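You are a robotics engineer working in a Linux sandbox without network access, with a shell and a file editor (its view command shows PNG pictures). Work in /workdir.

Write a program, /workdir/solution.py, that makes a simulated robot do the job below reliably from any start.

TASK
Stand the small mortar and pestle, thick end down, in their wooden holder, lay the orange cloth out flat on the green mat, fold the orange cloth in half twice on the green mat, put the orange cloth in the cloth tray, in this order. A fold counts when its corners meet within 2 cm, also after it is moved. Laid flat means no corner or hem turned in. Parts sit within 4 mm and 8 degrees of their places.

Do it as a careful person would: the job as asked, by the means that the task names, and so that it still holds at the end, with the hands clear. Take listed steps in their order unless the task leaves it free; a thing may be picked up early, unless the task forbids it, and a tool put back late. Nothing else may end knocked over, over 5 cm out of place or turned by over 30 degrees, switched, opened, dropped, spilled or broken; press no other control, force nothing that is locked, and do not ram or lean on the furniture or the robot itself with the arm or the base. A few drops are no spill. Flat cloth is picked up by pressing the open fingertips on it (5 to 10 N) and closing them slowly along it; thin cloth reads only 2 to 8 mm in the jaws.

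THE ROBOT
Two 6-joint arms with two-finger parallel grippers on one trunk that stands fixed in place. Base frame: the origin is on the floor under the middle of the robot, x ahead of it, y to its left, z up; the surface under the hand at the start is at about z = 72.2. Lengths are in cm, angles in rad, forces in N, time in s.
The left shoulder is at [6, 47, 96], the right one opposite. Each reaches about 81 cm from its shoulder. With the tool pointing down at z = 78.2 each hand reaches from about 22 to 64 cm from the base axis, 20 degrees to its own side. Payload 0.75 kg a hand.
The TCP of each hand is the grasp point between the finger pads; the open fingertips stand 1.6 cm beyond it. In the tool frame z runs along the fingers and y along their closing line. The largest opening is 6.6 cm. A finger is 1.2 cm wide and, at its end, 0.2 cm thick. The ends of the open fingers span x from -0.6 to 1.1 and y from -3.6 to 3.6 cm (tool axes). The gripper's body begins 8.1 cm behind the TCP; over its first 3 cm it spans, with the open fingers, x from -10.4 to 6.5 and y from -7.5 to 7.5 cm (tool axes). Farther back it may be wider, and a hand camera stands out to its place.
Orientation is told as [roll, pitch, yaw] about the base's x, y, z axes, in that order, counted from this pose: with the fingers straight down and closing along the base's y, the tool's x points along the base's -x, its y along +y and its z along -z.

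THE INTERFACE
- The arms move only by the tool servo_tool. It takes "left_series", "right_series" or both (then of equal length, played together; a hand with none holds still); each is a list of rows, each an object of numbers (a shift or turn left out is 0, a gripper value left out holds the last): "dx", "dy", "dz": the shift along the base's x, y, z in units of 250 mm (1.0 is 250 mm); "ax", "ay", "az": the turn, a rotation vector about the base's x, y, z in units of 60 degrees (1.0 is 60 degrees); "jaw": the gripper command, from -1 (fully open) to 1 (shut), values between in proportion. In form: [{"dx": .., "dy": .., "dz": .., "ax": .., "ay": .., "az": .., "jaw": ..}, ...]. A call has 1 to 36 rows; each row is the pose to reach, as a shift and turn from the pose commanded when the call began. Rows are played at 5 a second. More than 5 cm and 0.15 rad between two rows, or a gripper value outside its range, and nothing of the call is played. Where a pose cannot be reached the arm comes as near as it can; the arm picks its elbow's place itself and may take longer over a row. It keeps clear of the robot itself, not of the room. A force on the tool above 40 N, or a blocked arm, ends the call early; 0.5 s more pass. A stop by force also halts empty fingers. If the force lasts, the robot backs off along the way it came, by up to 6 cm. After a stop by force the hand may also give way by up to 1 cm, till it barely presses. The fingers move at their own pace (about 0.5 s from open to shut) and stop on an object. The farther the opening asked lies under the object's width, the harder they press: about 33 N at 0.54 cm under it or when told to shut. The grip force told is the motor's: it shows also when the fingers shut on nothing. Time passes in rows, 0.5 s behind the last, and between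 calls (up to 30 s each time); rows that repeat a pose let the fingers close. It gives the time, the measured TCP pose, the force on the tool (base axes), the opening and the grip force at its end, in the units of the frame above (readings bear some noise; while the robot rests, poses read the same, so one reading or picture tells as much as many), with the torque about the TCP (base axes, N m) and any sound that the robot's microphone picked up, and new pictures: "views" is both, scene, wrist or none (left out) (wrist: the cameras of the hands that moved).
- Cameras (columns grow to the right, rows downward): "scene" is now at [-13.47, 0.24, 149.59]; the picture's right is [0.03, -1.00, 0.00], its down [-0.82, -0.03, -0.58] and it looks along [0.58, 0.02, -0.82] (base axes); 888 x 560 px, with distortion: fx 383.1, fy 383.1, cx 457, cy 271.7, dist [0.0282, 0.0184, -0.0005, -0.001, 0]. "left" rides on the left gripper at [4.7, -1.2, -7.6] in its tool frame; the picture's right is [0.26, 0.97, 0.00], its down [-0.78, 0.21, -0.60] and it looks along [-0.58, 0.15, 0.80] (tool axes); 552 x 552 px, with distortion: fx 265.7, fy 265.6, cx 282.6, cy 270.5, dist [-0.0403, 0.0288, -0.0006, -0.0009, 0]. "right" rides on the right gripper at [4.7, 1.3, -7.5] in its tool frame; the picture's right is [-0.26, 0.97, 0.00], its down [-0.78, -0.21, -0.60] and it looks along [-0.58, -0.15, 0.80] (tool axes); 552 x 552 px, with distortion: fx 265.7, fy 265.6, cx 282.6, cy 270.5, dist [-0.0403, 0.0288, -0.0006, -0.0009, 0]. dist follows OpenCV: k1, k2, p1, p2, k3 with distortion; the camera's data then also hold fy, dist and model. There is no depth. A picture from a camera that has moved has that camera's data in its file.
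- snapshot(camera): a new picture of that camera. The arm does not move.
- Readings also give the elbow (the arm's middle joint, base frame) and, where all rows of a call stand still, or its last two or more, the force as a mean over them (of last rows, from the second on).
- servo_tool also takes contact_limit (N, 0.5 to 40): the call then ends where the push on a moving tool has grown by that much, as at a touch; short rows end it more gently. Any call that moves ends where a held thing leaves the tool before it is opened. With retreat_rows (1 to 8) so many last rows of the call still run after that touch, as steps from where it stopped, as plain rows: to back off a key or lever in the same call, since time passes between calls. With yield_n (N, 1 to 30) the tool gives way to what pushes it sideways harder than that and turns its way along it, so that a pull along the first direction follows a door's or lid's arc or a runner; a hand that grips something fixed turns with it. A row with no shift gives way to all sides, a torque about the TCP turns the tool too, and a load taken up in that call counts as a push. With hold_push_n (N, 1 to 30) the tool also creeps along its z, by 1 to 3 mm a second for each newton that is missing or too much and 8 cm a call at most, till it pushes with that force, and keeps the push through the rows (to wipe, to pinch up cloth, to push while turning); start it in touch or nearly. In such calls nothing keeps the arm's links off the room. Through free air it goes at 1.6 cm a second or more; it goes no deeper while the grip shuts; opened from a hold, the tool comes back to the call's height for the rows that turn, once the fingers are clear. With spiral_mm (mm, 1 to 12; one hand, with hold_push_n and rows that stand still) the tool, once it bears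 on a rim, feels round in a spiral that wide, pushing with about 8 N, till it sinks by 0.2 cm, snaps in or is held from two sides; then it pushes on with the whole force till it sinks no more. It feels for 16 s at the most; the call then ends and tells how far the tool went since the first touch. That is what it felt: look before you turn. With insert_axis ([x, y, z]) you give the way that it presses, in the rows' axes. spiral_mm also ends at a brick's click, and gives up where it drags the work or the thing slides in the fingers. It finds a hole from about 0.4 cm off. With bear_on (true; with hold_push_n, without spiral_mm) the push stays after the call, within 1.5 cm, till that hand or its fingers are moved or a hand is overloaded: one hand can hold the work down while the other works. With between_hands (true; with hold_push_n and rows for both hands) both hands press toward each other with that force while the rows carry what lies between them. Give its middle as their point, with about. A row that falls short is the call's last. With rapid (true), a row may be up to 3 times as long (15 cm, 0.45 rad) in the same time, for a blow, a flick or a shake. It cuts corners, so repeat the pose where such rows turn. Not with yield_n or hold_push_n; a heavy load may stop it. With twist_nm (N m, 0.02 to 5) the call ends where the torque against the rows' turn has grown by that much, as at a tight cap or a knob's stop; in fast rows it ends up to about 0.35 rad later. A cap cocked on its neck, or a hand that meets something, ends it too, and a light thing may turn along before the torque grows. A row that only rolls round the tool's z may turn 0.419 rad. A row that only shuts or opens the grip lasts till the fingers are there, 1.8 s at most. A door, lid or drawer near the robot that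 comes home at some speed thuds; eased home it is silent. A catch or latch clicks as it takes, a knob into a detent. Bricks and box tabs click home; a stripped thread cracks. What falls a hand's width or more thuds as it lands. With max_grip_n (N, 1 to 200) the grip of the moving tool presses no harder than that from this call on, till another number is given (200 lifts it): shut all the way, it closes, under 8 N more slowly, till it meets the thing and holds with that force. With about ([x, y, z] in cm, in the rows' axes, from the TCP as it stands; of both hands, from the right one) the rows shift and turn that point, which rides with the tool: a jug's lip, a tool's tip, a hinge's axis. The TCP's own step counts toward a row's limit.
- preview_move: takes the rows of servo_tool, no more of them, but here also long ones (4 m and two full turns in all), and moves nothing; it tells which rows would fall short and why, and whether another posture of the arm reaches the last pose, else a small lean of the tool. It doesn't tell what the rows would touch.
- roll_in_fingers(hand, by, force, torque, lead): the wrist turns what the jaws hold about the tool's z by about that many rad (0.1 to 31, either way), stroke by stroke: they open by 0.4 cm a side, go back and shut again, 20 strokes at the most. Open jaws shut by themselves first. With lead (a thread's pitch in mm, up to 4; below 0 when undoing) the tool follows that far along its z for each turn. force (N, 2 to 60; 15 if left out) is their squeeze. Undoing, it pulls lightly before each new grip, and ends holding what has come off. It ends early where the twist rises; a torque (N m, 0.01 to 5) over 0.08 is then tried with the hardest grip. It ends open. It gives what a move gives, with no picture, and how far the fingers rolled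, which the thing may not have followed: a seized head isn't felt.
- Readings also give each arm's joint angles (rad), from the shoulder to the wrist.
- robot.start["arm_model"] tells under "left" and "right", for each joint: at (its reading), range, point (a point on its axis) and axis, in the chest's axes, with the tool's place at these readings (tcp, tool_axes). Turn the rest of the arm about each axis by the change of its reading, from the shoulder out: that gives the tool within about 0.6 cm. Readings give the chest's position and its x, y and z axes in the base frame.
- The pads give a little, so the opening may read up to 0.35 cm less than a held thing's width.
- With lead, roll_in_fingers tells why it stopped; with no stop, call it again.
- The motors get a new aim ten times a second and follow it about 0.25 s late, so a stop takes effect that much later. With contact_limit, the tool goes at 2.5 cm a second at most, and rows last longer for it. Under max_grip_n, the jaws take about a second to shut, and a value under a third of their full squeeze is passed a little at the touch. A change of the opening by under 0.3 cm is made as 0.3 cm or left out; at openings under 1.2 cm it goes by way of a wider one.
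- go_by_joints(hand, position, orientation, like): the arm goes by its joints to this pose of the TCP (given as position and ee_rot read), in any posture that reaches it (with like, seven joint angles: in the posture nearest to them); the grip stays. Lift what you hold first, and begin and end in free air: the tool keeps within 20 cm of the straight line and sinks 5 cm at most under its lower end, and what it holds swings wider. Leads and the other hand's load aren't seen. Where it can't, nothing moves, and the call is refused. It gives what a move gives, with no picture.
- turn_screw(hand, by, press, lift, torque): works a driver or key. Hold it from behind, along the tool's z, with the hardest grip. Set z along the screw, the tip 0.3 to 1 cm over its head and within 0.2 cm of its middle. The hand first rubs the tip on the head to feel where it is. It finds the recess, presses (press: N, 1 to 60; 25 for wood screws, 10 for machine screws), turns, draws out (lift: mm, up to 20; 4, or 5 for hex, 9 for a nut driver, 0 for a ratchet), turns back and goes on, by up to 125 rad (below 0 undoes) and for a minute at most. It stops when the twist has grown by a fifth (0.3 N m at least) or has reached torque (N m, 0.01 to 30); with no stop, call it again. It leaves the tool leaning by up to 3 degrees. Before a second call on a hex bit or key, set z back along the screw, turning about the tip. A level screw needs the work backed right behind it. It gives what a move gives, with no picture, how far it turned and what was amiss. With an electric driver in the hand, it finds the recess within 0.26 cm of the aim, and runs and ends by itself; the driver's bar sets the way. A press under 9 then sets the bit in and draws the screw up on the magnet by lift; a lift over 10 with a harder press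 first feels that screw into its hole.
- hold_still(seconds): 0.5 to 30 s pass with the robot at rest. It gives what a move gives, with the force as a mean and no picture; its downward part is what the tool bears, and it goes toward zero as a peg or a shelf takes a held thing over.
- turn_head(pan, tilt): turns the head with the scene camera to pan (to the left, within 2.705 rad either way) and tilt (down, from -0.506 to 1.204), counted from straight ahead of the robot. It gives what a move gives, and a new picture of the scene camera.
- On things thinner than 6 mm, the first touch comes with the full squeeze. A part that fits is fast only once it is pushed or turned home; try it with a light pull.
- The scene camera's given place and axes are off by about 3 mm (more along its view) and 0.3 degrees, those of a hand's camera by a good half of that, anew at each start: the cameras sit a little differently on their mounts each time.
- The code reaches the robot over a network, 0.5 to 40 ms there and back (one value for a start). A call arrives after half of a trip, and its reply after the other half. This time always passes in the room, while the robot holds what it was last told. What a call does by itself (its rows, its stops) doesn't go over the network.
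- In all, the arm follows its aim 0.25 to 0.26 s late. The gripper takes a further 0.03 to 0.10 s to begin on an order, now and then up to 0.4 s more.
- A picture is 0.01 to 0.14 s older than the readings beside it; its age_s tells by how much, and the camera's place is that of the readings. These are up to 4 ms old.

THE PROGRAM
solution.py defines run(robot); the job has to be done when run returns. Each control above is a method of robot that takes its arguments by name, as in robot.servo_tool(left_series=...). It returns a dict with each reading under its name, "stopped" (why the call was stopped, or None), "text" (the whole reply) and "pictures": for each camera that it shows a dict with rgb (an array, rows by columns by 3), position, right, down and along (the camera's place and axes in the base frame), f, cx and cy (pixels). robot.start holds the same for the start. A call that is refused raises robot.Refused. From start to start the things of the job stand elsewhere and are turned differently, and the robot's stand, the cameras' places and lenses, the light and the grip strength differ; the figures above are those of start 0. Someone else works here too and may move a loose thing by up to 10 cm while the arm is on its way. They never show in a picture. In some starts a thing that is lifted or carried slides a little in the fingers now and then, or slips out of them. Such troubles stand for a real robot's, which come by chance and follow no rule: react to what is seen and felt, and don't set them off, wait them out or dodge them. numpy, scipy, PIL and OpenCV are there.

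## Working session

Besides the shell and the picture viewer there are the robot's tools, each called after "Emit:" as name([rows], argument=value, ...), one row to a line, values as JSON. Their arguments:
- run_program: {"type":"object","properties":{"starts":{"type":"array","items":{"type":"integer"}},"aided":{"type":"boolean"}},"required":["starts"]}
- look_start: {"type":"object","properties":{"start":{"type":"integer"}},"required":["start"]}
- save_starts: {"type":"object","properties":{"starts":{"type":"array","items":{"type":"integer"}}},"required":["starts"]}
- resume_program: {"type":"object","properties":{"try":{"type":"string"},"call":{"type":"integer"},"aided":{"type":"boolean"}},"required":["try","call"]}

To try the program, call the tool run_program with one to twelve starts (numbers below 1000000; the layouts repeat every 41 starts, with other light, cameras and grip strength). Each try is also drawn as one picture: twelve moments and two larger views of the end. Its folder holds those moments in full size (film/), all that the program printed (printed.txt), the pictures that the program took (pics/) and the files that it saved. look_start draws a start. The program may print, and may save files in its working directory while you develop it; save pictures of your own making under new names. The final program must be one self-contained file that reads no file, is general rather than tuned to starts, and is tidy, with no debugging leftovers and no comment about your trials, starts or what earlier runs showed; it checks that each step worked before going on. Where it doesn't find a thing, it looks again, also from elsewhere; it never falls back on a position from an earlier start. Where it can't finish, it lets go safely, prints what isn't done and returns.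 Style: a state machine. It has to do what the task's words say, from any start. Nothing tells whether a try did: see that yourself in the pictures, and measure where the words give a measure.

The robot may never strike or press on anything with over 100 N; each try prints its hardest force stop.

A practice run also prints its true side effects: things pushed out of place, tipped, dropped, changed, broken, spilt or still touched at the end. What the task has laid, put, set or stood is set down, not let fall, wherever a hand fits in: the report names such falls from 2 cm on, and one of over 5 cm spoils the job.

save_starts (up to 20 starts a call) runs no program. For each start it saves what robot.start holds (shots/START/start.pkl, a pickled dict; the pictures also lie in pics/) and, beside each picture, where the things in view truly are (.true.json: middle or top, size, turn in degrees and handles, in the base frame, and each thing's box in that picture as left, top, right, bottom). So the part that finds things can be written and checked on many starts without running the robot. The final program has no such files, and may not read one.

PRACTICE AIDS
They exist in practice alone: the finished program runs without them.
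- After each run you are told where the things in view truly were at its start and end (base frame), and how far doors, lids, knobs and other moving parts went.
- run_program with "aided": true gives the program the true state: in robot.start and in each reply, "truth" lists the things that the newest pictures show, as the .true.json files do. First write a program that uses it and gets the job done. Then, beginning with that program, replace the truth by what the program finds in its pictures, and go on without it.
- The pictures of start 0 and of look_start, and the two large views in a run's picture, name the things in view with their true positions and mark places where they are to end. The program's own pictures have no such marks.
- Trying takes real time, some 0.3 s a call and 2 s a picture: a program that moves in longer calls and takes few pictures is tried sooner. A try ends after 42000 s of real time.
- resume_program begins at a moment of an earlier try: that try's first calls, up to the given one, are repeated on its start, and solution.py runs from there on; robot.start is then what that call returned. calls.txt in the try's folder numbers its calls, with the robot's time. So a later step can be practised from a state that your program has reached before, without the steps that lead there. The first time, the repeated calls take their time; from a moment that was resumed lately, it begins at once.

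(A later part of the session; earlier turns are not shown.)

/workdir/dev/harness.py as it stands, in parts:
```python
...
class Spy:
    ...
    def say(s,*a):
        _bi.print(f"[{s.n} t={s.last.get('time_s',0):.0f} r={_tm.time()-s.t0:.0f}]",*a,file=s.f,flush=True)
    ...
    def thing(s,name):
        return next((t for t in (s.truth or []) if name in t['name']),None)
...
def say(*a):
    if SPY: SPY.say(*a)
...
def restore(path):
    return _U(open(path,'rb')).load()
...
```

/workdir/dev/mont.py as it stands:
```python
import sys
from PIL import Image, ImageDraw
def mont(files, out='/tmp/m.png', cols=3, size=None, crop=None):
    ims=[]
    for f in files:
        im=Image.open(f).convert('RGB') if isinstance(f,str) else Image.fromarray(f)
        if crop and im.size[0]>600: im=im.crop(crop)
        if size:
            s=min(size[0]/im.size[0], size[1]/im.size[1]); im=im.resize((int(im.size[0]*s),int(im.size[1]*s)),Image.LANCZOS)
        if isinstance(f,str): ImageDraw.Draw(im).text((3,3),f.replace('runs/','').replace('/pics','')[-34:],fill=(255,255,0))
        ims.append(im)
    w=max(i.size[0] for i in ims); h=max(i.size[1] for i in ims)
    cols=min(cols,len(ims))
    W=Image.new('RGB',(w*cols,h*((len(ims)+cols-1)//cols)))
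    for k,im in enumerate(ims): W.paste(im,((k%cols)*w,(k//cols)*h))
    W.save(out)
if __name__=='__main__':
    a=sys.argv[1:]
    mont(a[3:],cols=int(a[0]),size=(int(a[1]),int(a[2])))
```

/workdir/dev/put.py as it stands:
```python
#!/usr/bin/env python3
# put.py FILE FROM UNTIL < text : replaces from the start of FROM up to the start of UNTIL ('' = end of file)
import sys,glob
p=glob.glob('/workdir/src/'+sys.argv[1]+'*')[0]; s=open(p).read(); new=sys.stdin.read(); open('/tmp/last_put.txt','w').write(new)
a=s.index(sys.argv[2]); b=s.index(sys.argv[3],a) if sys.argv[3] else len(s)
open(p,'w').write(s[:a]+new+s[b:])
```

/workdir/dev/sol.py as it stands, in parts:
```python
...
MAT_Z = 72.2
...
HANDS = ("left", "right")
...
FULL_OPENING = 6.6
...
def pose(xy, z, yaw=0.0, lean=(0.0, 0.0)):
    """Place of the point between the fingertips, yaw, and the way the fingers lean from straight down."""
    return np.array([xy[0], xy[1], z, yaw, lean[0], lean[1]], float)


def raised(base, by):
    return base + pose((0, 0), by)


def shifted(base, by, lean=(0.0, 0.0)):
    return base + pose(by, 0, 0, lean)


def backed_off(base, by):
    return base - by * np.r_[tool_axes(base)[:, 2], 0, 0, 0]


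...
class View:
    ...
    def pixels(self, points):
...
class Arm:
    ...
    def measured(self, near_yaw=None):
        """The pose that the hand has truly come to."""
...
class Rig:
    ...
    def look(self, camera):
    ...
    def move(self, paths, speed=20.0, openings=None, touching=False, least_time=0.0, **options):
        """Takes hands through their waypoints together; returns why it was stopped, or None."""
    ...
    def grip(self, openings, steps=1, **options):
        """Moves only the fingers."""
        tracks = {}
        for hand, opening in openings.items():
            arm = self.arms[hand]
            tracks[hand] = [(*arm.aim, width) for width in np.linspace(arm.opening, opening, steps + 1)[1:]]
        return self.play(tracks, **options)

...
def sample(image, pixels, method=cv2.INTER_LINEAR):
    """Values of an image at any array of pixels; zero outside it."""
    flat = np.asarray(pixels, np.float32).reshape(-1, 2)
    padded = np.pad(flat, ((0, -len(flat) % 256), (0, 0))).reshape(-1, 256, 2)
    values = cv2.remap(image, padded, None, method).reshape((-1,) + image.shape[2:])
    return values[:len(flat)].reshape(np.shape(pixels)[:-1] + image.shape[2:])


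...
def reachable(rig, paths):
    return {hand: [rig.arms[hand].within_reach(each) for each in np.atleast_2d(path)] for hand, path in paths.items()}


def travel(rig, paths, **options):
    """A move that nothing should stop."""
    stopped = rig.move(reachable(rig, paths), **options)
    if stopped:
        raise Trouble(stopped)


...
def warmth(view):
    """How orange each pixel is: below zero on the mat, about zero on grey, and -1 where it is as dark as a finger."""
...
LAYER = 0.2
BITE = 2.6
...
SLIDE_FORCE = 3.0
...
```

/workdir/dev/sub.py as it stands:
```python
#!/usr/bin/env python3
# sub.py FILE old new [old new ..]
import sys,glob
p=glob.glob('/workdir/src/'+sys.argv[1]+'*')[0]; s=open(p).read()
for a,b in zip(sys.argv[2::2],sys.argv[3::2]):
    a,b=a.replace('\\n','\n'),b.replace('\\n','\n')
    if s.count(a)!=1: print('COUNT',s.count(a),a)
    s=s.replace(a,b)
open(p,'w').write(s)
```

```bash
cd /workdir && cat dev/harness.py; cat src/45_stand.py | sed -n 60,153p; sed -n 1,150p src/10_core.py | grep -n "^def \|^class \|^[A-Z_]* =" | tr '\n' ';' | cut -c1-2500; sed -n 1,30p src/30_bench.py
```

```text
# ---- development harness
import pickle as _pk, time as _tm, os as _os, glob as _gl, builtins as _bi, traceback as _tb
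np.set_printoptions(precision=2, suppress=True, linewidth=200)
class Spy:
    def __init__(s, robot):
        s._r=robot; s.start=robot.start; s.Refused=robot.Refused; s.n=0; s.last=robot.start; s.truth=robot.start.get('truth')
        s.f=open('log.txt','w'); s.t0=_tm.time(); _os.makedirs('v',exist_ok=True); s.rig=None
    def say(s,*a):
        _bi.print(f"[{s.n} t={s.last.get('time_s',0):.0f} r={_tm.time()-s.t0:.0f}]",*a,file=s.f,flush=True)
    def __getattr__(s,name):
        def call(**kw):
            s.n+=1
            rep=getattr(s._r,name)(**kw); s.last={**s.last,'truth':None,**rep}
            if rep.get('truth'): s.truth=rep['truth']
            if rep.get('stopped'): s.say('STOPPED',rep['stopped'])
            for l in rep['text'].split('\n'):
                if not l.startswith(('taken','stopped in','stops so','time_s','left_','right_','chest','head','left joints','right joints')) and l.strip(): s.say('TEXT',l[:200])
            with open('trace.txt','a') as f:
                _bi.print(s.n,name,rep.get('time_s'),*[f"| {h[0]} {rep.get(h+'_position')} F{rep.get(h+'_contact_force')} w{rep.get(h+'_grip_width')}" for h in HANDS if h+'_series' in kw],kw.get('camera',''),file=f)
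            return rep
        return call
    def thing(s,name):
        return next((t for t in (s.truth or []) if name in t['name']),None)
SPY=None
NOTHING=None
def say(*a):
    if SPY: SPY.say(*a)
_look=Rig.look
def _spy_look(self,camera):
    v=_look(self,camera)
    d=dict(v.__dict__); d['rgb']=cv2.imencode('.png',v.rgb[...,::-1],[cv2.IMWRITE_PNG_COMPRESSION,1])[1]
    d['truth']=SPY.last.get('truth'); d['hands']={h:(a.measured(),a.width) for h,a in self.arms.items()}
    _pk.dump(d,open(f'v/{SPY.n:03d}_{camera}.pkl','wb'))
    return v
Rig.look=_spy_look
class _P(_pk.Pickler):
    def persistent_id(s,o):
        if isinstance(o,Spy): return 'SPY'
        if '<locals>' in getattr(o,'__qualname__',''): return 'NOTHING'
        if isinstance(o,Piece): return o.name.upper()
        if isinstance(o,type) and globals().get(o.__name__) is o and o.__module__==Rig.__module__: return o.__name__
class _U(_pk.Unpickler):
    def persistent_load(s,k): return globals()[k]
def _key(rep): return '%s_%s_%s'%(*[ '%.0f'%sum(x*w for x,w in zip(rep[h+'_position'],(1,1,1))) for h in HANDS], '%.3f'%rep['head pan, tilt'][0])
def checkpoint(obj,tag):
    _os.makedirs('ck',exist_ok=True)
    _P(open(f'ck/{SPY.n:03d}.pkl','wb')).dump(obj); say('checkpoint',tag)
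def restore(path):
    return _U(open(path,'rb')).load()
def run(robot):
    global SPY
    SPY=Spy(robot)
    try: main(SPY)
    except Exception:
        say(_tb.format_exc()[-900:]); _bi.print(_tb.format_exc()[-90:])
    say('end')
        if any(end is None for end in ends):
            continue
        between = way_over(bench, piece, *ends, ends[1][2] - bench.floor(target[0]))
        dips = [end + pose(-0.5 * AHEAD, by) for end in ends for by in (6, -0.8, 6)]
        if all(map(rig.arms[hand].can_take, between)) and rig.allows(hand, dips):
            return ends
    return None


def pick_up(rig, bench, hand, piece, place, hold):
    """Grips a piece; returns how far the hand is off its planned hold, in the tool's axes."""
    arm = rig.arms[hand]
    over = backed_off(hold, 4.5)
    travel(rig, {hand: [raised(over, max(0, LOOKOUT_Z - 3 - over[2])), over]}, openings={hand: FULL_OPENING})
    rig.settle([hand])
    if not still_there(rig.look(hand), bench, piece, *place):
        raise Trouble(f"the {piece.name} is not where it was")
    rig.grip({hand: piece.opening})
    if rig.move({hand: hold}, speed=5):
        raise Trouble(f"the fingers did not get round the {piece.name}")
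    rig.settle([hand])
    off = (arm.measured() - hold)[:3] @ tool_axes(hold) * (1, 0, 1)
    rig.grip({hand: piece.width - 1.0}, steps=6)
    rig.grip({hand: 0.0})
    if abs(arm.width - piece.width) > 0.8:
        let_go(rig, hand, piece.opening)
        raise Trouble(f"the {piece.name} is not in the fingers")
    return off


def convey(rig, bench, hand, piece, end, hanging):
    """Carries a piece that hangs so far under the fingertips to above a pose."""
    for _ in range(3):
        path = way_over(bench, piece, rig.arms[hand].goal, end, hanging)
        stopped = any(rig.move(reachable(rig, {hand: part}), speed=14) for part in (path[0], path))
        if not holds(rig, hand, piece.width - 0.9):
            raise Trouble(f"the {piece.name} slipped out of the fingers")
        if not stopped:
            return
    raise Trouble(f"the hand with the {piece.name} keeps being stopped")


def set_down(rig, hand, hold, rim):
    """Lowers a held piece past a rim of that height till it stands; returns how far the hand stayed above the pose."""
    arm = rig.arms[hand]
    rig.move({hand: raised(hold, rim + 2.1)}, speed=6)
    rig.settle([hand], 0.2 if rim else 0.6)
    rig.move({hand: raised(hold, rim + 1.5)}, touching=True)
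    unloaded = max(arm.force[2], 0.0)
    for height in np.arange(rim + 1.15, -1.6, -0.35):
        if rig.move({hand: raised(hold, height)}, touching=True) or arm.force[2] > unloaded + (9 if rim else 4):
            break
    return arm.measured()[2] - hold[2]


def let_go(rig, hand, opening):
    """Takes the push off what has been set down, opens the fingers and draws them off."""
    rig.move({hand: rig.arms[hand].measured()}, touching=True)
    rig.grip({hand: min(rig.arms[hand].width + 0.4, opening)})
    rig.grip({hand: opening}, steps=3)
    travel(rig, {hand: backed_off(rig.arms[hand].goal, 4.5)}, speed=6)


def drag_mortar(rig, bench, hand, foot):
    """Takes the mortar by its wall and drags it ahead, out of a place where the hand has no room to lift it."""
    opening = 2.4
    sides = sorted((1, -1), key=lambda side: -bench.gap("pestle", foot[:2] + (0, 4 * side)))
    for side, angle, swerve in product(sides, (1.45, 1.3, 1.1), (0.0, 0.5, -0.5, 1.0, -1.0)):
        wall = foot[:2] + (MORTAR.radius - 0.3) * heading(side * angle)
        hold = pose(wall, foot[2] + MORTAR.height - 0.8, 0.0, (-0.45, 0))
        shifts = np.outer((0, 2, 4, 6), heading(swerve))
        if (bench.gap("pestle", foot[:2] + shifts[1:]).min() > MORTAR.radius + 0.5
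                and all(bench.has_room(shifted(hold, shift), opening, ("cloth", "mortar")) for shift in shifts)
                and rig.allows(hand, [shifted(backed_off(hold, by), -0.2 * AHEAD) for by in (10, 0)])):
            break
    else:
        raise Trouble("no hand can take the mortar where it is")
    travel(rig, {hand: [backed_off(hold, 10), backed_off(hold, 3)]}, openings={hand: opening})
    rig.settle([hand])
    travel(rig, {hand: hold}, speed=4)
    rig.grip({hand: 0.0}, steps=6)
    rig.move({hand: hold + pose(shifts[-1], 0.2)}, speed=4, touching=True)
    let_go(rig, hand, opening)


def unload(rig, hand):
    """Lowers whatever a hand holds till it rests, and lets it go."""
    arm = rig.arms[hand]
    height = arm.goal[2] - MAT_Z - 1.5
    if height > 1:
        set_down(rig, hand, arm.within_reach(raised(arm.goal, -height)), np.clip(height - 2.1, 0.0, 14.0))
    let_go(rig, hand, min(arm.width + 2.5, FULL_OPENING))


19:MAT_Z = 72.2;20:TABLE_Z = 72.0;21:TABLE_HALF = np.array([21.0, 52.0]);22:MAT_HALF = np.array([20.0, 21.0]);23:MAT_LINE_INSET = 0.85;24:DECK_X = 18.0;25:DECK_Z = 84.3;26:DECK_UNDERSIDE = 77.0;27:AHEAD = np.array([1.0, 0.0]);28:UP = np.array([0.0, 0.0, 1.0]);30:HANDS = ("left", "right");31:SIDE = {"left": 1.0, "right": -1.0};32:OTHER = {"left": "right", "right": "left"};33:FULL_OPENING = 6.6;34:FINGERTIP = np.array([0.3, 0.0, 1.6]);35:FINGER_OUTLINE = np.array([[0.53, 4.5, 1.6], [0.84, 3.3, 1.6], [-0.15, 3.3, 1.6], [-1.46, 4.0, 1.6]]);36:FINGERS_DOWN = np.diag([-1.0, 1.0, -1.0]);37:JOINT_FRICTION = np.array([0.0028, 0.005, 0.0075, 0.003, 0.003, 0.003]);38:SHOULDER_FRICTION_PER_CM = 0.00017;39:SHOULDER_SAG_PER_CM = 0.0003;40:ROW_TIME = 0.2;41:ROW_FIELDS = ("dx", "dy", "dz", "ax", "ay", "az", "jaw");42:ROW_UNITS = np.repeat([25.0, np.pi /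 3, -FULL_OPENING / 2], [3, 3, 1]);43:MAX_ROWS = 36;46:class Trouble(Exception):;51:MISREADINGS = (ValueError, IndexError, cv2.error);56:def turn(vector):;60:def turn_between(new, old):;64:def norm(vectors):;68:def unit(vectors):;72:def heading(angle):;76:def bearing(vectors):;80:def left_of(vectors):;84:def turned(vectors, angle):;88:def wrap(angle, period=2 * np.pi):;92:def pose(xy, z, yaw=0.0, lean=(0.0, 0.0)):;97:def raised(base, by):;101:def shifted(base, by, lean=(0.0, 0.0)):;105:def backed_off(base, by):;109:def tool_axes(hand_pose):;115:class View:;
# ---------------------------------------------------------------- room for the hands

def hand_points(hand_pose, opening):
    """Points on the outside of a hand: fingers, rail, camera and the bracket opposite it."""
    half = opening / 2
    side = [(x, half + 0.3, 1.6) for x in (-0.5, 1.1)] + [(x, half + 0.9, -1.0) for x in (-1.0, 1.3)]
    side += [(x, half + 2.2, -7.0) for x in (-1.5, 1.5)] + [(x, 7.5, z) for x in (-2, 2) for z in (-8.1, -10)]
    side += [(6.5, 3, -8.1), (5.5, 3, -6.8), (6.5, 3, -12), (-10.4, 2.5, -9), (-10.4, 2.5, -13), (-6, 2.5, -9)]
    points = np.vstack([side, np.array(side) * (1, -1, 1)])
    return hand_pose[:3] + (points - FINGERTIP) @ tool_axes(hand_pose).T


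def hands_apart(poses):
    first, second = (hand_points(hand_pose, FULL_OPENING) for hand_pose in poses)
    crossed = (first - second).mean(0)[:2] @ (poses[0] - poses[1])[:2] <= 0
    return norm(first[:, None] - second).min() > 4.5 and not crossed


class Bench:
    """What is known to stand on the table, as boxes of middle, yaw, half sizes and top."""

    def __init__(self, mat):
        self.mat = mat
        self.boxes = {"mat": (mat[:2], mat[2], MAT_HALF, 0.0)}
        self.seated = set()

    def gap(self, name, xy):
        """How far places lie outside a thing's box."""
        if name not in self.boxes:
            return np.full(np.shape(xy)[:-1], np.inf)
```

```bash
cd /workdir && cat > dev/e50.py <<'E'
CKS={505:'111_start263/ck/364',917:'109_start206/ck/484',559:'098_start221/ck/366',444:'096_start177/ck/281'}
def main(spy):
    t=spy.start['time_s']; k=min(CKS,key=lambda x:abs(x-t))
    job,_=restore(f'/workdir/runs/{CKS[k]}.pkl'); rig=job.rig; spy.rig=rig
    hands=[h for h in HANDS if rig.arms[h].goal[2]<80]
    def pics(tag):
        for c in hands+['scene']: rig.look(c)
        say(tag,spy.thing('orange cloth')['own_corners'],[rig.arms[h].measured()[:3] for h in hands])
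    down={h:rig.arms[h].goal for h in hands}
    up={h:backed_off(down[h],9) for h in hands}
    pics('down')
    travel(rig,up); pics('up')
    travel(rig,down,openings=dict.fromkeys(hands,FULL_OPENING)); travel(rig,up); pics('opened')
    travel(rig,down); rig.grip(dict.fromkeys(hands,0.0),steps=4); rig.grip(dict.fromkeys(hands,FULL_OPENING),steps=1); travel(rig,up); pics('snapped')
    travel(rig,down)
    rig.move(reachable(rig,{h:pose(d[:2],MAT_Z,d[3],d[4:]) for h,d in down.items()}),touching=True,speed=5)
    rig.grip(dict.fromkeys(hands,2.0),steps=8,hold_push_n=SLIDE_FORCE); rig.grip(dict.fromkeys(hands,FULL_OPENING),steps=8,hold_push_n=SLIDE_FORCE)
    travel(rig,up); pics('rubbed')
E
dev/b dev/e50.py
```

```text
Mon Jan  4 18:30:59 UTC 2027
```

Emit:
resume_program(try="111_start263", call=364, aided=true)

```text
start 263: the program ran to its end; ended at 527 s after 27 calls; force stops 0; side effects: none; picture: runs/112_start263/film.png
truly, at the start (base frame, cm): small cream mortar middle [29.1, 37.8, 73.7], turned -100.0 degrees; small cream pestle middle [25.2, 54.1, 75.5], turned -85.0 degrees; orange cloth middle [40.6, 41.1, 74.1], its own corners [[46.8, 39.7, 73.5], [39.7, 32.9, 72.1], [35.5, 37.2, 75.1], [46.0, 52.9, 72.1]], 20% lying open; green mat top [41.5, 8.0, 72.2], turned -90.0 degrees; cloth tray top [45.0, -24.5, 72.4], turned -90.0 degrees; wooden mortar holder middle [28.0, -23.5, 73.7], turned -90.0 degrees; cloth tray middle [45.0, -24.5, 73.2], turned -90.0 degrees
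truly, at the end (base frame, cm): small cream mortar middle [28.4, -19.3, 74.5], turned -98.0 degrees; small cream pestle middle [28.3, -28.4, 76.3], turned -85.0 degrees; orange cloth middle [39.0, 1.6, 72.8], its own corners [[46.4, 18.6, 72.4], [47.5, 5.6, 72.7], [47.2, -8.3, 72.3], [46.3, -10.9, 72.8]], 45% lying open; green mat top [41.5, 8.0, 72.2], turned -90.0 degrees; cloth tray top [45.0, -24.5, 72.4], turned -90.0 degrees; cloth tray middle [45.0, -24.5, 73.2], turned -90.0 degrees; wooden mortar holder middle [28.3, -23.6, 73.7], turned -91.0 degrees; leaflet middle [76.1, 11.0, 85.3], turned 90.0 degrees; brass foil cassette middle [86.5, -18.5, 74.9], turned 90.0 degrees
```

```bash
cd /workdir/dev; cat ../runs/112_start263/log.txt | cut -c1-220; python3 vw.py 4 460 '112_start263:*right' '112_start263:00*scene' '112_start263:00*left'
```

```text
[3 t=505 r=4] down [[44.6, 21.0, 72.5], [47.5, 5.7, 73.1], [48.6, -7.1, 72.3], [47.7, -9.5, 74.7]] [array([46.94, 20.67, 73.38]), array([47.39, -8.36, 73.51])]
[7 t=507 r=15] up [[46.7, 18.3, 72.5], [47.3, 5.6, 73.4], [48.6, -7.4, 72.3], [45.5, -10.0, 83.1]] [array([44.57, 21.08, 82.03]), array([45.26, -8.93, 81.9 ])]
[12 t=510 r=33] opened [[46.8, 18.2, 72.6], [47.3, 5.6, 73.4], [48.6, -7.6, 72.3], [42.5, -10.3, 82.1]] [array([44.63, 20.82, 82.09]), array([44.63, -8.99, 81.79])]
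[19 t=516 r=60] snapped [[46.6, 18.4, 72.6], [47.4, 5.5, 73.3], [47.9, -8.2, 72.3], [42.7, -10.3, 82.1]] [array([44.52, 20.89, 82.12]), array([44.98, -8.95, 81.81])]
[27 t=526 r=102] rubbed [[46.4, 18.6, 72.4], [47.5, 5.6, 72.7], [47.2, -8.3, 72.3], [46.3, -10.9, 72.8]] [array([44.53, 20.91, 82.38]), array([45.03, -8.98, 82.48])]
[27 t=526 r=102] end
```

View /tmp/m.png

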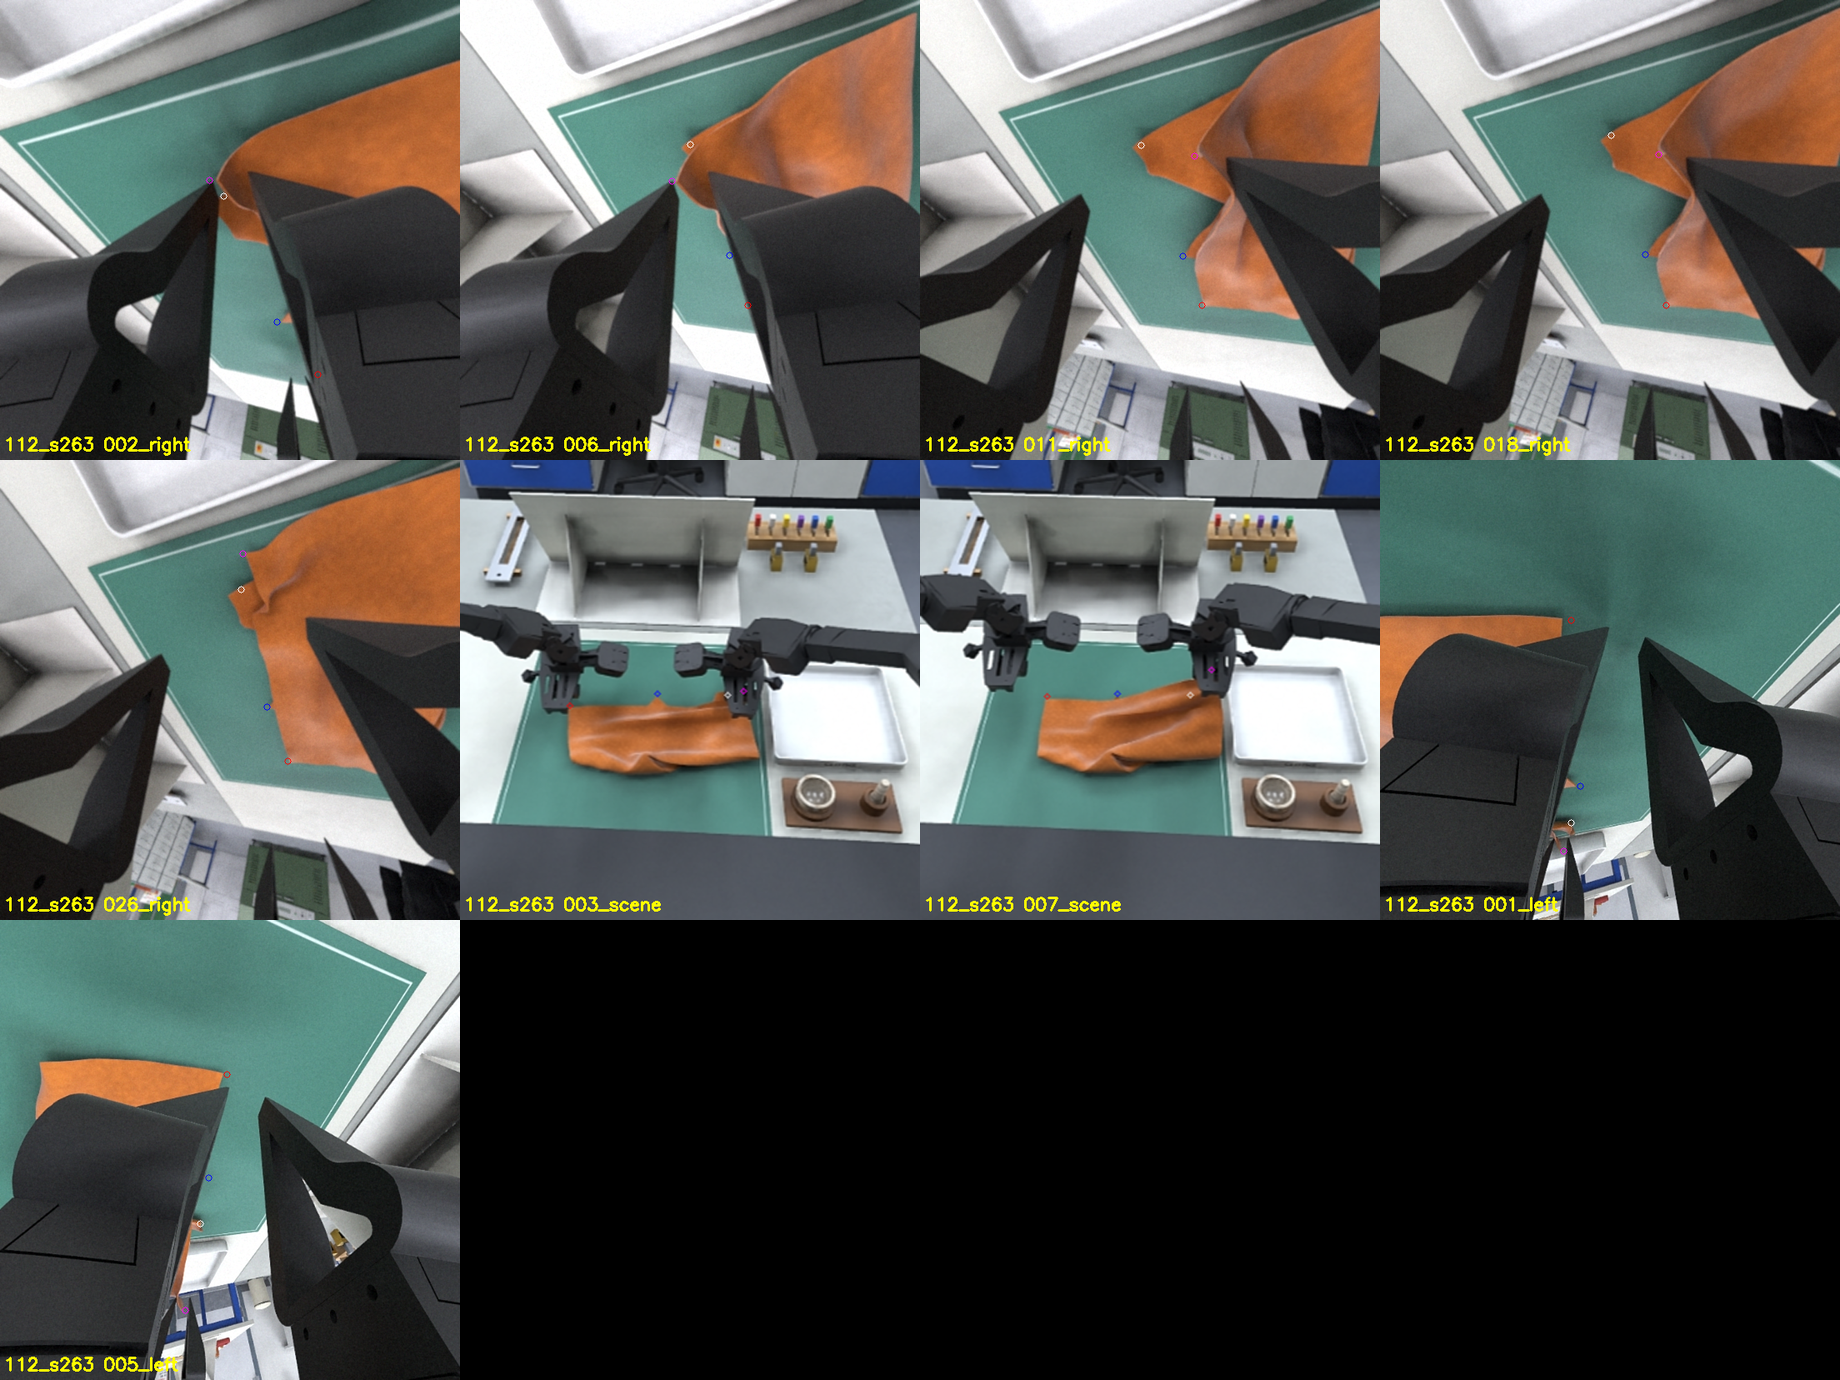

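```bash
cd /workdir && python3 dev/sub.py 10 '            if reply["stopped"] or "out of reach" in reply["text"]:
                for arm in arms:
                    arm.halt()
' '            if reply["stopped"] or "out of reach" in reply["text"]:
                for arm in arms:
                    arm.halt()
                    if f"({arm.hand} hand): the held thing left" in reply["text"]:
                        arm.opening = max(arm.width, 0.0)
' && python3 dev/put.py 60 'def drop_hems' 'def slip_out' <<'E'
def clings(view):
    """Whether cloth shows between the fingertips of a hand that has let go of it."""
    place, axes = view.tool
    gap = np.mgrid[-0.5:1.2:0.4, -0.7:0.8:0.1, 0.6:1.7:0.25].reshape(3, -1).T
    return np.mean(sample(warmth(view), view.pixels(place + gap @ axes.T)) > 0.4) > 0.05


def wipe_fingers(rig, hand):
    """Rubs the fingertips apart on the table to free them of the cloth."""
    above, opening = rig.arms[hand].goal, rig.arms[hand].opening
    down = raised(above, MAT_Z + LAYER - above[2])
    rig.move(reachable(rig, {hand: down}), speed=5, touching=True)
    rig.grip({hand: opening}, steps=4, hold_push_n=SLIDE_FORCE)
    rig.grip({hand: FULL_OPENING}, steps=8, hold_push_n=SLIDE_FORCE)
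    travel(rig, {hand: raised(above, 4)})
    travel(rig, {hand: above}, openings={hand: opening})


def drop_hems(rig, hands, way):
    """Opens the fingers just above the table and strokes the upright hems over, so that they fall flat."""
    starts = {hand: rig.arms[hand].goal for hand in hands}
    rig.move(reachable(rig, {hand: shifted(start, 0.5 * way) for hand, start in starts.items()}),
             openings=dict.fromkeys(hands, 1.6))
    stroke = pose((BITE + 1.4) * way, 0.25, 0.0, 0.1 * way)
    rig.move(reachable(rig, {hand: start + stroke for hand, start in starts.items()}), speed=6)
    for hand in hands:
        if clings(rig.look(hand)):
            wipe_fingers(rig, hand)


E
cat > dev/e51.py <<'E'
CKS={505:'111_start263/ck/364',917:'109_start206/ck/484',559:'098_start221/ck/366',444:'096_start177/ck/281'}
def _share(view):
    place, axes = view.tool
    gap = np.mgrid[-0.5:1.2:0.4, -0.7:0.8:0.1, 0.6:1.7:0.25].reshape(3, -1).T
    return np.mean(sample(warmth(view), view.pixels(place + gap @ axes.T)) > 0.4)
def main(spy):
    t=spy.start['time_s']; k=min(CKS,key=lambda x:abs(x-t))
    job,_=restore(f'/workdir/runs/{CKS[k]}.pkl'); rig=job.rig; spy.rig=rig
    hands=[h for h in HANDS if rig.arms[h].goal[2]<80]
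    def pics(tag):
        s={c:_share(rig.look(c)) for c in hands}; rig.look('scene')
        say(tag,s,spy.thing('orange cloth')['own_corners'],[rig.arms[h].measured()[:3] for h in hands]); return s
    down={h:rig.arms[h].goal for h in hands}
    up={h:backed_off(down[h],9) for h in hands}
    s=pics('down'); h=max(s,key=s.get)
    for i in range(2):
        wipe_fingers(rig,h); pics('wiped')
        travel(rig,up); pics('up'); travel(rig,down)
E
grep -h "held thing left" runs/111_start215/calls.txt | head -2; dev/b dev/e51.py
```

```text
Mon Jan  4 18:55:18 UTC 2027
```

Emit:
resume_program(try="111_start263", call=364, aided=true)

```text
start 263: the program ran to its end; ended at 526 s after 29 calls; force stops 0; side effects: none; picture: runs/113_start263/film.png
truly, at the start (base frame, cm): small cream mortar middle [29.1, 37.8, 73.7], turned -100.0 degrees; small cream pestle middle [25.2, 54.1, 75.5], turned -85.0 degrees; orange cloth middle [40.6, 41.1, 74.1], its own corners [[46.8, 39.7, 73.5], [39.7, 32.9, 72.1], [35.5, 37.2, 75.1], [46.0, 52.9, 72.1]], 20% lying open; green mat top [41.5, 8.0, 72.2], turned -90.0 degrees; cloth tray top [45.0, -24.5, 72.4], turned -90.0 degrees; wooden mortar holder middle [28.0, -23.5, 73.7], turned -90.0 degrees; cloth tray middle [45.0, -24.5, 73.2], turned -90.0 degrees
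truly, at the end (base frame, cm): small cream mortar middle [28.4, -19.3, 74.5], turned -98.0 degrees; small cream pestle middle [28.3, -28.4, 76.3], turned -85.0 degrees; orange cloth middle [39.0, 2.4, 72.8], its own corners [[44.8, 20.7, 72.6], [47.3, 5.6, 73.4], [48.4, -7.5, 72.4], [46.9, -10.1, 72.6]], 43% lying open; green mat top [41.5, 8.0, 72.2], turned -90.0 degrees; cloth tray top [45.0, -24.5, 72.4], turned -90.0 degrees; cloth tray middle [45.0, -24.5, 73.2], turned -90.0 degrees; wooden mortar holder middle [28.3, -23.6, 73.7], turned -91.0 degrees; leaflet middle [76.1, 11.0, 85.3], turned 90.0 degrees; brass foil cassette middle [86.5, -18.5, 74.9], turned 90.0 degrees; brass foil cassette middle [86.5, -26.0, 74.9], turned 90.0 degrees
```

Emit:
resume_program(try="096_start177", call=281, aided=true)

```text
start 177: the program ran to its end; ended at 444 s after 1 calls; force stops 0; side effects: mc cloth is still touched; picture: runs/114_start177/film.png
truly, at the start (base frame, cm): small cream mortar middle [28.1, 38.0, 73.7], turned -101.0 degrees; small cream pestle middle [28.9, 46.3, 75.5], turned 32.0 degrees; orange cloth middle [46.5, 43.6, 74.1], its own corners [[53.2, 41.7, 72.1], [46.2, 34.4, 72.1], [47.3, 39.5, 78.2], [44.9, 57.1, 72.1]], 23% lying open; green mat top [41.5, 8.0, 72.2], turned -90.0 degrees; cloth tray top [45.0, -24.5, 72.4], turned -90.0 degrees; wooden mortar holder middle [28.0, -23.5, 73.7], turned -90.0 degrees; cloth tray middle [45.0, -24.5, 73.2], turned -90.0 degrees
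truly, at the end (base frame, cm): small cream mortar middle [28.2, -19.1, 74.5], turned -101.0 degrees; small cream pestle middle [28.1, -28.2, 76.3], turned 31.0 degrees; orange cloth middle [49.4, 4.0, 72.6], its own corners [[34.1, -10.8, 72.5], [59.6, -8.0, 73.4], [63.4, 16.9, 74.7], [38.1, 15.1, 72.3]], 75% lying open; green mat top [41.5, 8.0, 72.2], turned -90.0 degrees; cloth tray top [45.0, -24.5, 72.4], turned -90.0 degrees; leaflet middle [76.1, 11.0, 85.3], turned 90.0 degrees; cloth tray middle [45.0, -24.5, 73.2], turned -90.0 degrees; brass foil cassette middle [86.5, -18.5, 74.9], turned 90.0 degrees; brass foil cassette middle [86.5, -26.0, 74.9], turned 90.0 degrees; wooden mortar holder middle [28.1, -23.4, 73.7], turned -90.0 degrees; red divergence slit slide middle [95.5, -14.5, 75.9], turned 90.0 degrees; white scatter slit slide middle [95.5, -17.7, 75.9], turned 90.0 degrees; yellow attenuator slide middle [95.5, -20.9, 75.9], turned 90.0 degrees; slide block middle [95.5, -22.5, 73.6], turned 90.0 degrees; purple pinhole slide middle [95.5, -24.1, 75.9], turned 90.0 degrees; slotted cover middle [91.0, 41.5, 73.7], turned 180.0 degrees
                            ^^^^^^^^
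AttributeError: 'Arm' object has no attribute 'cast'
```

Emit:
resume_program(try="098_start221", call=366, aided=true)

```text
start 221: the program ran to its end; ended at 581 s after 29 calls; force stops 2, the hardest at 45 N; side effects: none; picture: runs/115_start221/film.png
truly, at the start (base frame, cm): small cream mortar middle [24.8, 31.3, 73.7], turned -21.0 degrees; small cream pestle middle [26.2, 41.0, 75.5], turned 66.0 degrees; orange cloth middle [40.8, 33.9, 74.3], its own corners [[47.3, 31.9, 72.1], [40.1, 25.5, 72.1], [39.6, 29.5, 78.6], [41.8, 47.0, 72.2]], 22% lying open; green mat top [36.5, -2.0, 72.2], turned -90.0 degrees; cloth tray top [40.0, -34.5, 72.4], turned -90.0 degrees; leaflet middle [71.1, 1.0, 85.3], turned 90.0 degrees; cloth tray middle [40.0, -34.5, 73.2], turned -90.0 degrees; wooden mortar holder middle [23.0, -33.5, 73.7], turned -90.0 degrees
truly, at the end (base frame, cm): small cream mortar middle [23.3, -29.4, 74.5], turned -26.0 degrees; small cream pestle middle [23.2, -38.4, 76.3], turned 90.0 degrees; orange cloth middle [40.0, 3.8, 73.8], its own corners [[42.2, -2.9, 74.5], [40.0, -15.6, 73.1], [32.8, 5.4, 73.5], [43.9, 20.3, 73.5]], 31% lying open; green mat top [36.5, -2.0, 72.2], turned -90.0 degrees; cloth tray top [40.0, -34.5, 72.4], turned -90.0 degrees; cloth tray middle [40.0, -34.5, 73.2], turned -90.0 degrees; wooden mortar holder middle [23.2, -33.6, 73.7], turned -91.0 degrees; leaflet middle [71.1, 1.0, 85.3], turned 90.0 degrees; brass foil cassette middle [81.5, -28.5, 74.9], turned 90.0 degrees; brass foil cassette middle [81.5, -36.0, 74.9], turned 90.0 degrees; slotted cover middle [86.0, 31.5, 73.7], turned 180.0 degrees; cover rest middle [86.0, 31.5, 72.7], turned 90.0 degrees
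```

```bash
cd /workdir; for r in 113_start263 115_start221; do cut -c1-260 runs/$r/log.txt; cut -c1-150 runs/$r/trace.txt | grep servo | head -8; done; cd dev; python3 vw.py 4 460 '115_start221:0[01]*left' '115_start221:003*' '113_start263:0[01]*right'
```

```text
[3 t=505 r=3] down {'left': np.float64(0.0), 'right': np.float64(0.872)} [[44.6, 21.0, 72.5], [47.5, 5.7, 73.1], [48.6, -7.1, 72.3], [47.7, -9.5, 74.7]] [array([46.94, 20.67, 73.38]), array([47.39, -8.36, 73.51])]
[11 t=512 r=24] wiped {'left': np.float64(0.0), 'right': np.float64(0.17066666666666666)} [[44.7, 20.8, 72.6], [47.4, 5.6, 73.3], [48.3, -7.5, 72.3], [47.2, -9.9, 73.0]] [array([46.94, 20.69, 73.39]), array([47.55, -8.25, 74.19])]
[15 t=514 r=28] up {'left': np.float64(0.0), 'right': np.float64(0.008)} [[44.7, 20.8, 72.6], [47.4, 5.6, 73.3], [48.3, -7.5, 72.3], [47.2, -9.9, 73.0]] [array([44.59, 20.96, 82.07]), array([45.09, -8.77, 82.06])]
[24 t=523 r=52] wiped {'left': np.float64(0.0), 'right': np.float64(0.09333333333333334)} [[44.8, 20.7, 72.6], [47.3, 5.6, 73.4], [48.4, -7.5, 72.4], [46.9, -10.1, 72.6]] [array([46.7 , 20.58, 73.6 ]), array([47.61, -8.1 , 74.35])]
[28 t=524 r=56] up {'left': np.float64(0.0), 'right': np.float64(0.018666666666666668)} [[44.8, 20.7, 72.6], [47.3, 5.6, 73.4], [48.4, -7.5, 72.4], [46.9, -10.1, 72.6]] [array([44.54, 20.88, 82.1 ]), array([44.76, -8.91, 82.05])]
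[29 t=526 r=58] end
4 servo_tool 506.2 | r [47.67, -7.95, 74.59] F[-3.6, -2.4, 7.2] w1.57 
5 servo_tool 507.5 | r [47.72, -7.86, 74.61] F[-2.5, -1.3, 7.8] w1.57 
6 servo_tool 509.9 | r [48.48, -8.05, 75.16] F[9.0, 6.9, 6.9] w6.47 
7 servo_tool 511.0 | r [47.27, -8.23, 79.15] F[1.0, 0.7, -6.2] w6.55 
8 servo_tool 512.1 | r [47.37, -8.13, 75.89] F[-7.8, -8.2, 4.0] w1.57 
12 servo_tool 513.9 | l [44.41, 20.38, 83.69] F[7.5, -5.7, -5.3] w1.65 | r [44.87, -8.67, 83.75] F[8.4, 9.3, -4.2] w1.57 
16 servo_tool 515.8 | l [46.53, 20.05, 75.25] F[-5.7, 4.4, 3.8] w1.65 | r [47.01, -8.04, 75.51] F[-7.7, -6.9, 3.3] w1.57 
17 servo_tool 516.9 | r [47.32, -8.04, 74.48] F[-6.6, -7.0, 6.2] w1.57 
[3 t=559 r=4] down {'left': np.float64(0.9893333333333333), 'right': np.float64(0.0)} [[42.1, -2.9, 74.5], [40.1, -15.6, 73.1], [32.9, 5.6, 73.5], [44.0, 20.6, 74.1]] [array([45.73, 17.88, 73.3 ]), array([ 46.01, -13.71,  73.3 ])]
[11 t=567 r=30] wiped {'left': np.float64(0.904), 'right': np.float64(0.0)} [[42.2, -2.9, 74.5], [40.0, -15.6, 73.1], [32.9, 5.5, 73.5], [43.8, 20.7, 73.7]] [array([45.79, 17.65, 74.02]), array([ 46.03, -13.72,  73.31])]
[15 t=569 r=34] up {'left': np.float64(0.6293333333333333), 'right': np.float64(0.0)} [[42.2, -2.9, 74.5], [40.0, -15.6, 73.1], [32.9, 5.5, 73.5], [43.8, 20.7, 73.7]] [array([43.17, 18.54, 81.48]), array([ 43.74, -14.12,  81.86])]
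[24 t=577 r=56] wiped {'left': np.float64(0.536), 'right': np.float64(0.0)} [[42.2, -2.9, 74.5], [40.0, -15.6, 73.1], [32.8, 5.4, 73.5], [43.9, 20.3, 73.5]] [array([45.74, 17.63, 73.78]), array([ 45.96, -13.7 ,  73.42])]
[28 t=579 r=60] up {'left': np.float64(0.24266666666666667), 'right': np.float64(0.0)} [[42.2, -2.9, 74.5], [40.0, -15.6, 73.1], [32.8, 5.4, 73.5], [43.9, 20.3, 73.5]] [array([43.49, 18.32, 82.04]), array([ 43.56, -14.34,  81.79])]
[29 t=581 r=61] end
4 servo_tool 559.9 | l [45.09, 18.87, 73.95] F[-5.3, 4.6, 8.3] w1.55 
5 servo_tool 561.2 | l [45.09, 18.87, 73.94] F[-3.9, 2.6, 6.0] w1.55 
6 servo_tool 564.9 | l [45.81, 18.95, 74.62] F[3.5, 0.6, 7.5] w6.5 
7 servo_tool 566.0 | l [44.87, 18.75, 79.03] F[2.8, -2.3, -4.8] w6.6 
8 servo_tool 567.2 | l [45.01, 18.62, 75.21] F[-2.2, 1.4, 2.5] w1.65 
12 servo_tool 568.8 | l [42.54, 19.55, 82.72] F[7.0, -6.0, -4.7] w1.65 | r [42.77, -13.48, 83.4] F[9.6, 8.0, -3.9] w1.6 
16 servo_tool 570.5 | l [44.95, 18.94, 74.67] F[-4.5, 4.0, 3.4] w1.65 | r [45.02, -13.22, 74.98] F[-6.6, -6.5, 4.4] w1.6 
17 servo_tool 571.5 | l [45.3, 18.65, 74.09] F[-5.6, 4.9, 10.4] w1.62 
```

View /tmp/m.png

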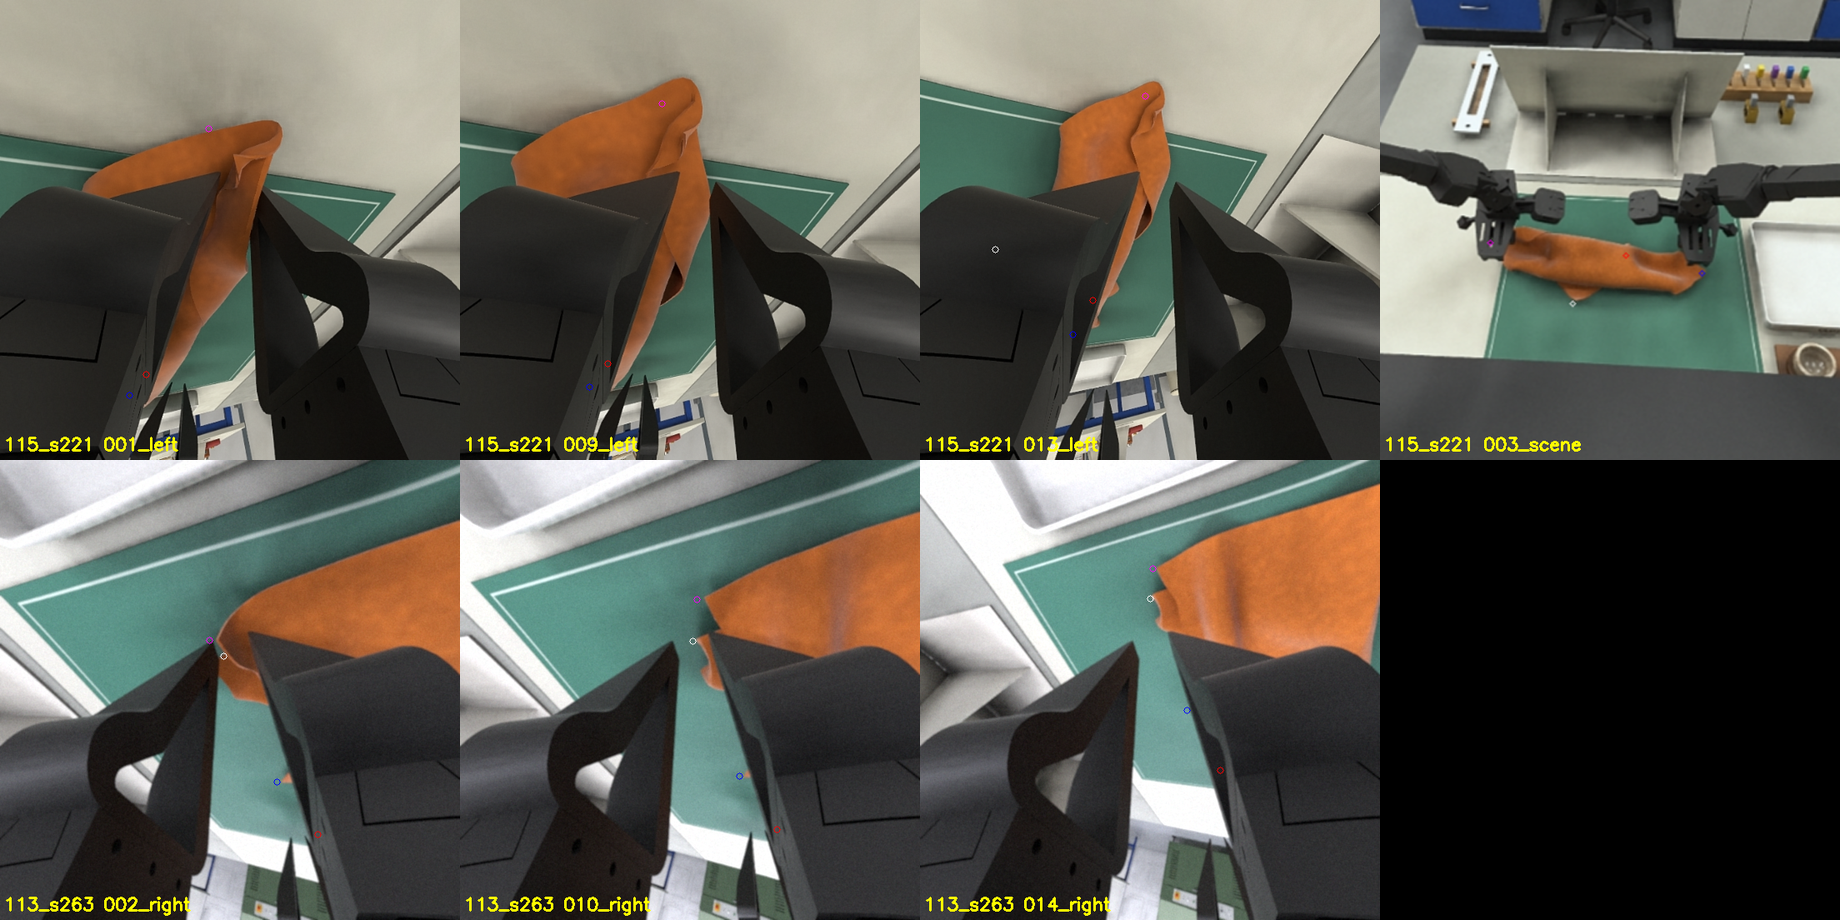

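```bash
cd /workdir && python3 dev/put.py 60 'def clings' 'def drop_hems' <<'E'
def clings(view):
    """Whether cloth still fills the gap between the fingertips of a hand that has let go of it."""
    place, axes = view.tool
    gap = np.mgrid[-0.5:1.2:0.4, -0.7:0.8:0.1, 0.6:1.7:0.25].reshape(3, -1).T
    return np.mean(sample(warmth(view), view.pixels(place + gap @ axes.T)) > 0.4) > 0.4


def wipe_fingers(rig, hand):
    """Rubs the fingertips apart on the table to free them of the cloth."""
    arm = rig.arms[hand]
    down = raised(arm.goal, MAT_Z + LAYER - arm.goal[2])
    rig.move(reachable(rig, {hand: down}), speed=5, touching=True)
    rig.grip({hand: arm.opening}, steps=4, hold_push_n=SLIDE_FORCE)
    rig.grip({hand: FULL_OPENING}, steps=8, hold_push_n=SLIDE_FORCE)
    travel(rig, {hand: raised(down, 5)})


E
sed -i 's/    hands=\[h for h in HANDS if rig.arms\[h\].goal\[2\]<80\]/&\n    for a in rig.arms.values(): a.cast=getattr(a,"cast",0.0)/; s/for i in range(2)/for i in range(1)/' dev/e51.py; dev/b dev/e51.py
```

```text
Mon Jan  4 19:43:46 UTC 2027
```

Emit:
resume_program(try="096_start177", call=281, aided=true)

```text
start 177: the program ran to its end; ended at 453 s after 15 calls; force stops 0; side effects: mc cloth is still touched; picture: runs/116_start177/film.png
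truly, at the start (base frame, cm): small cream mortar middle [28.1, 38.0, 73.7], turned -101.0 degrees; small cream pestle middle [28.9, 46.3, 75.5], turned 32.0 degrees; orange cloth middle [46.5, 43.6, 74.1], its own corners [[53.2, 41.7, 72.1], [46.2, 34.4, 72.1], [47.3, 39.5, 78.2], [44.9, 57.1, 72.1]], 23% lying open; green mat top [41.5, 8.0, 72.2], turned -90.0 degrees; cloth tray top [45.0, -24.5, 72.4], turned -90.0 degrees; wooden mortar holder middle [28.0, -23.5, 73.7], turned -90.0 degrees; cloth tray middle [45.0, -24.5, 73.2], turned -90.0 degrees
truly, at the end (base frame, cm): small cream mortar middle [28.2, -19.1, 74.5], turned -101.0 degrees; small cream pestle middle [28.1, -28.2, 76.3], turned 31.0 degrees; orange cloth middle [49.8, 4.1, 72.6], its own corners [[34.8, -11.2, 72.5], [60.3, -7.7, 74.2], [63.8, 16.8, 74.0], [38.1, 15.1, 72.3]], 76% lying open; green mat top [41.5, 8.0, 72.2], turned -90.0 degrees; cloth tray top [45.0, -24.5, 72.4], turned -90.0 degrees; leaflet middle [76.1, 11.0, 85.3], turned 90.0 degrees; cloth tray middle [45.0, -24.5, 73.2], turned -90.0 degrees; brass foil cassette middle [86.5, -18.5, 74.9], turned 90.0 degrees; brass foil cassette middle [86.5, -26.0, 74.9], turned 90.0 degrees; wooden mortar holder middle [28.1, -23.4, 73.7], turned -90.0 degrees; red divergence slit slide middle [95.5, -14.5, 75.9], turned 90.0 degrees; white scatter slit slide middle [95.5, -17.7, 75.9], turned 90.0 degrees; yellow attenuator slide middle [95.5, -20.9, 75.9], turned 90.0 degrees; slide block middle [95.5, -22.5, 73.6], turned 90.0 degrees; purple pinhole slide middle [95.5, -24.1, 75.9], turned 90.0 degrees; slotted cover middle [91.0, 41.5, 73.7], turned 180.0 degrees
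```

```bash
cd /workdir; cut -c1-260 runs/116_start177/log.txt; cd dev; python3 vw.py 4 460 '116_start177:0[01]*right' '116_start177:001*'
```

```text
[3 t=444 r=2] down {'left': np.float64(0.5253333333333333), 'right': np.float64(0.7973333333333333)} [[34.1, -10.8, 72.5], [59.6, -8.0, 73.4], [63.4, 16.9, 74.7], [38.1, 15.1, 72.3]] [array([60.61, 15.34, 72.92]), array([60.23, -6.86, 72.99])]
[10 t=450 r=20] wiped {'left': np.float64(0.5226666666666666), 'right': np.float64(0.09066666666666667)} [[34.5, -11.0, 72.5], [59.3, -8.4, 74.2], [63.4, 16.9, 74.8], [38.1, 15.1, 72.3]] [array([60.65, 15.34, 72.91]), array([60.83, -7.06, 76.14])]
[14 t=452 r=26] up {'left': np.float64(0.6106666666666667), 'right': np.float64(0.4533333333333333)} [[34.5, -11.0, 72.5], [59.3, -8.4, 74.2], [63.3, 17.0, 75.4], [38.1, 15.1, 72.3]] [array([56.88, 16.06, 80.48]), array([56.27, -7.94, 80.9 ])]
[15 t=453 r=29] end
```

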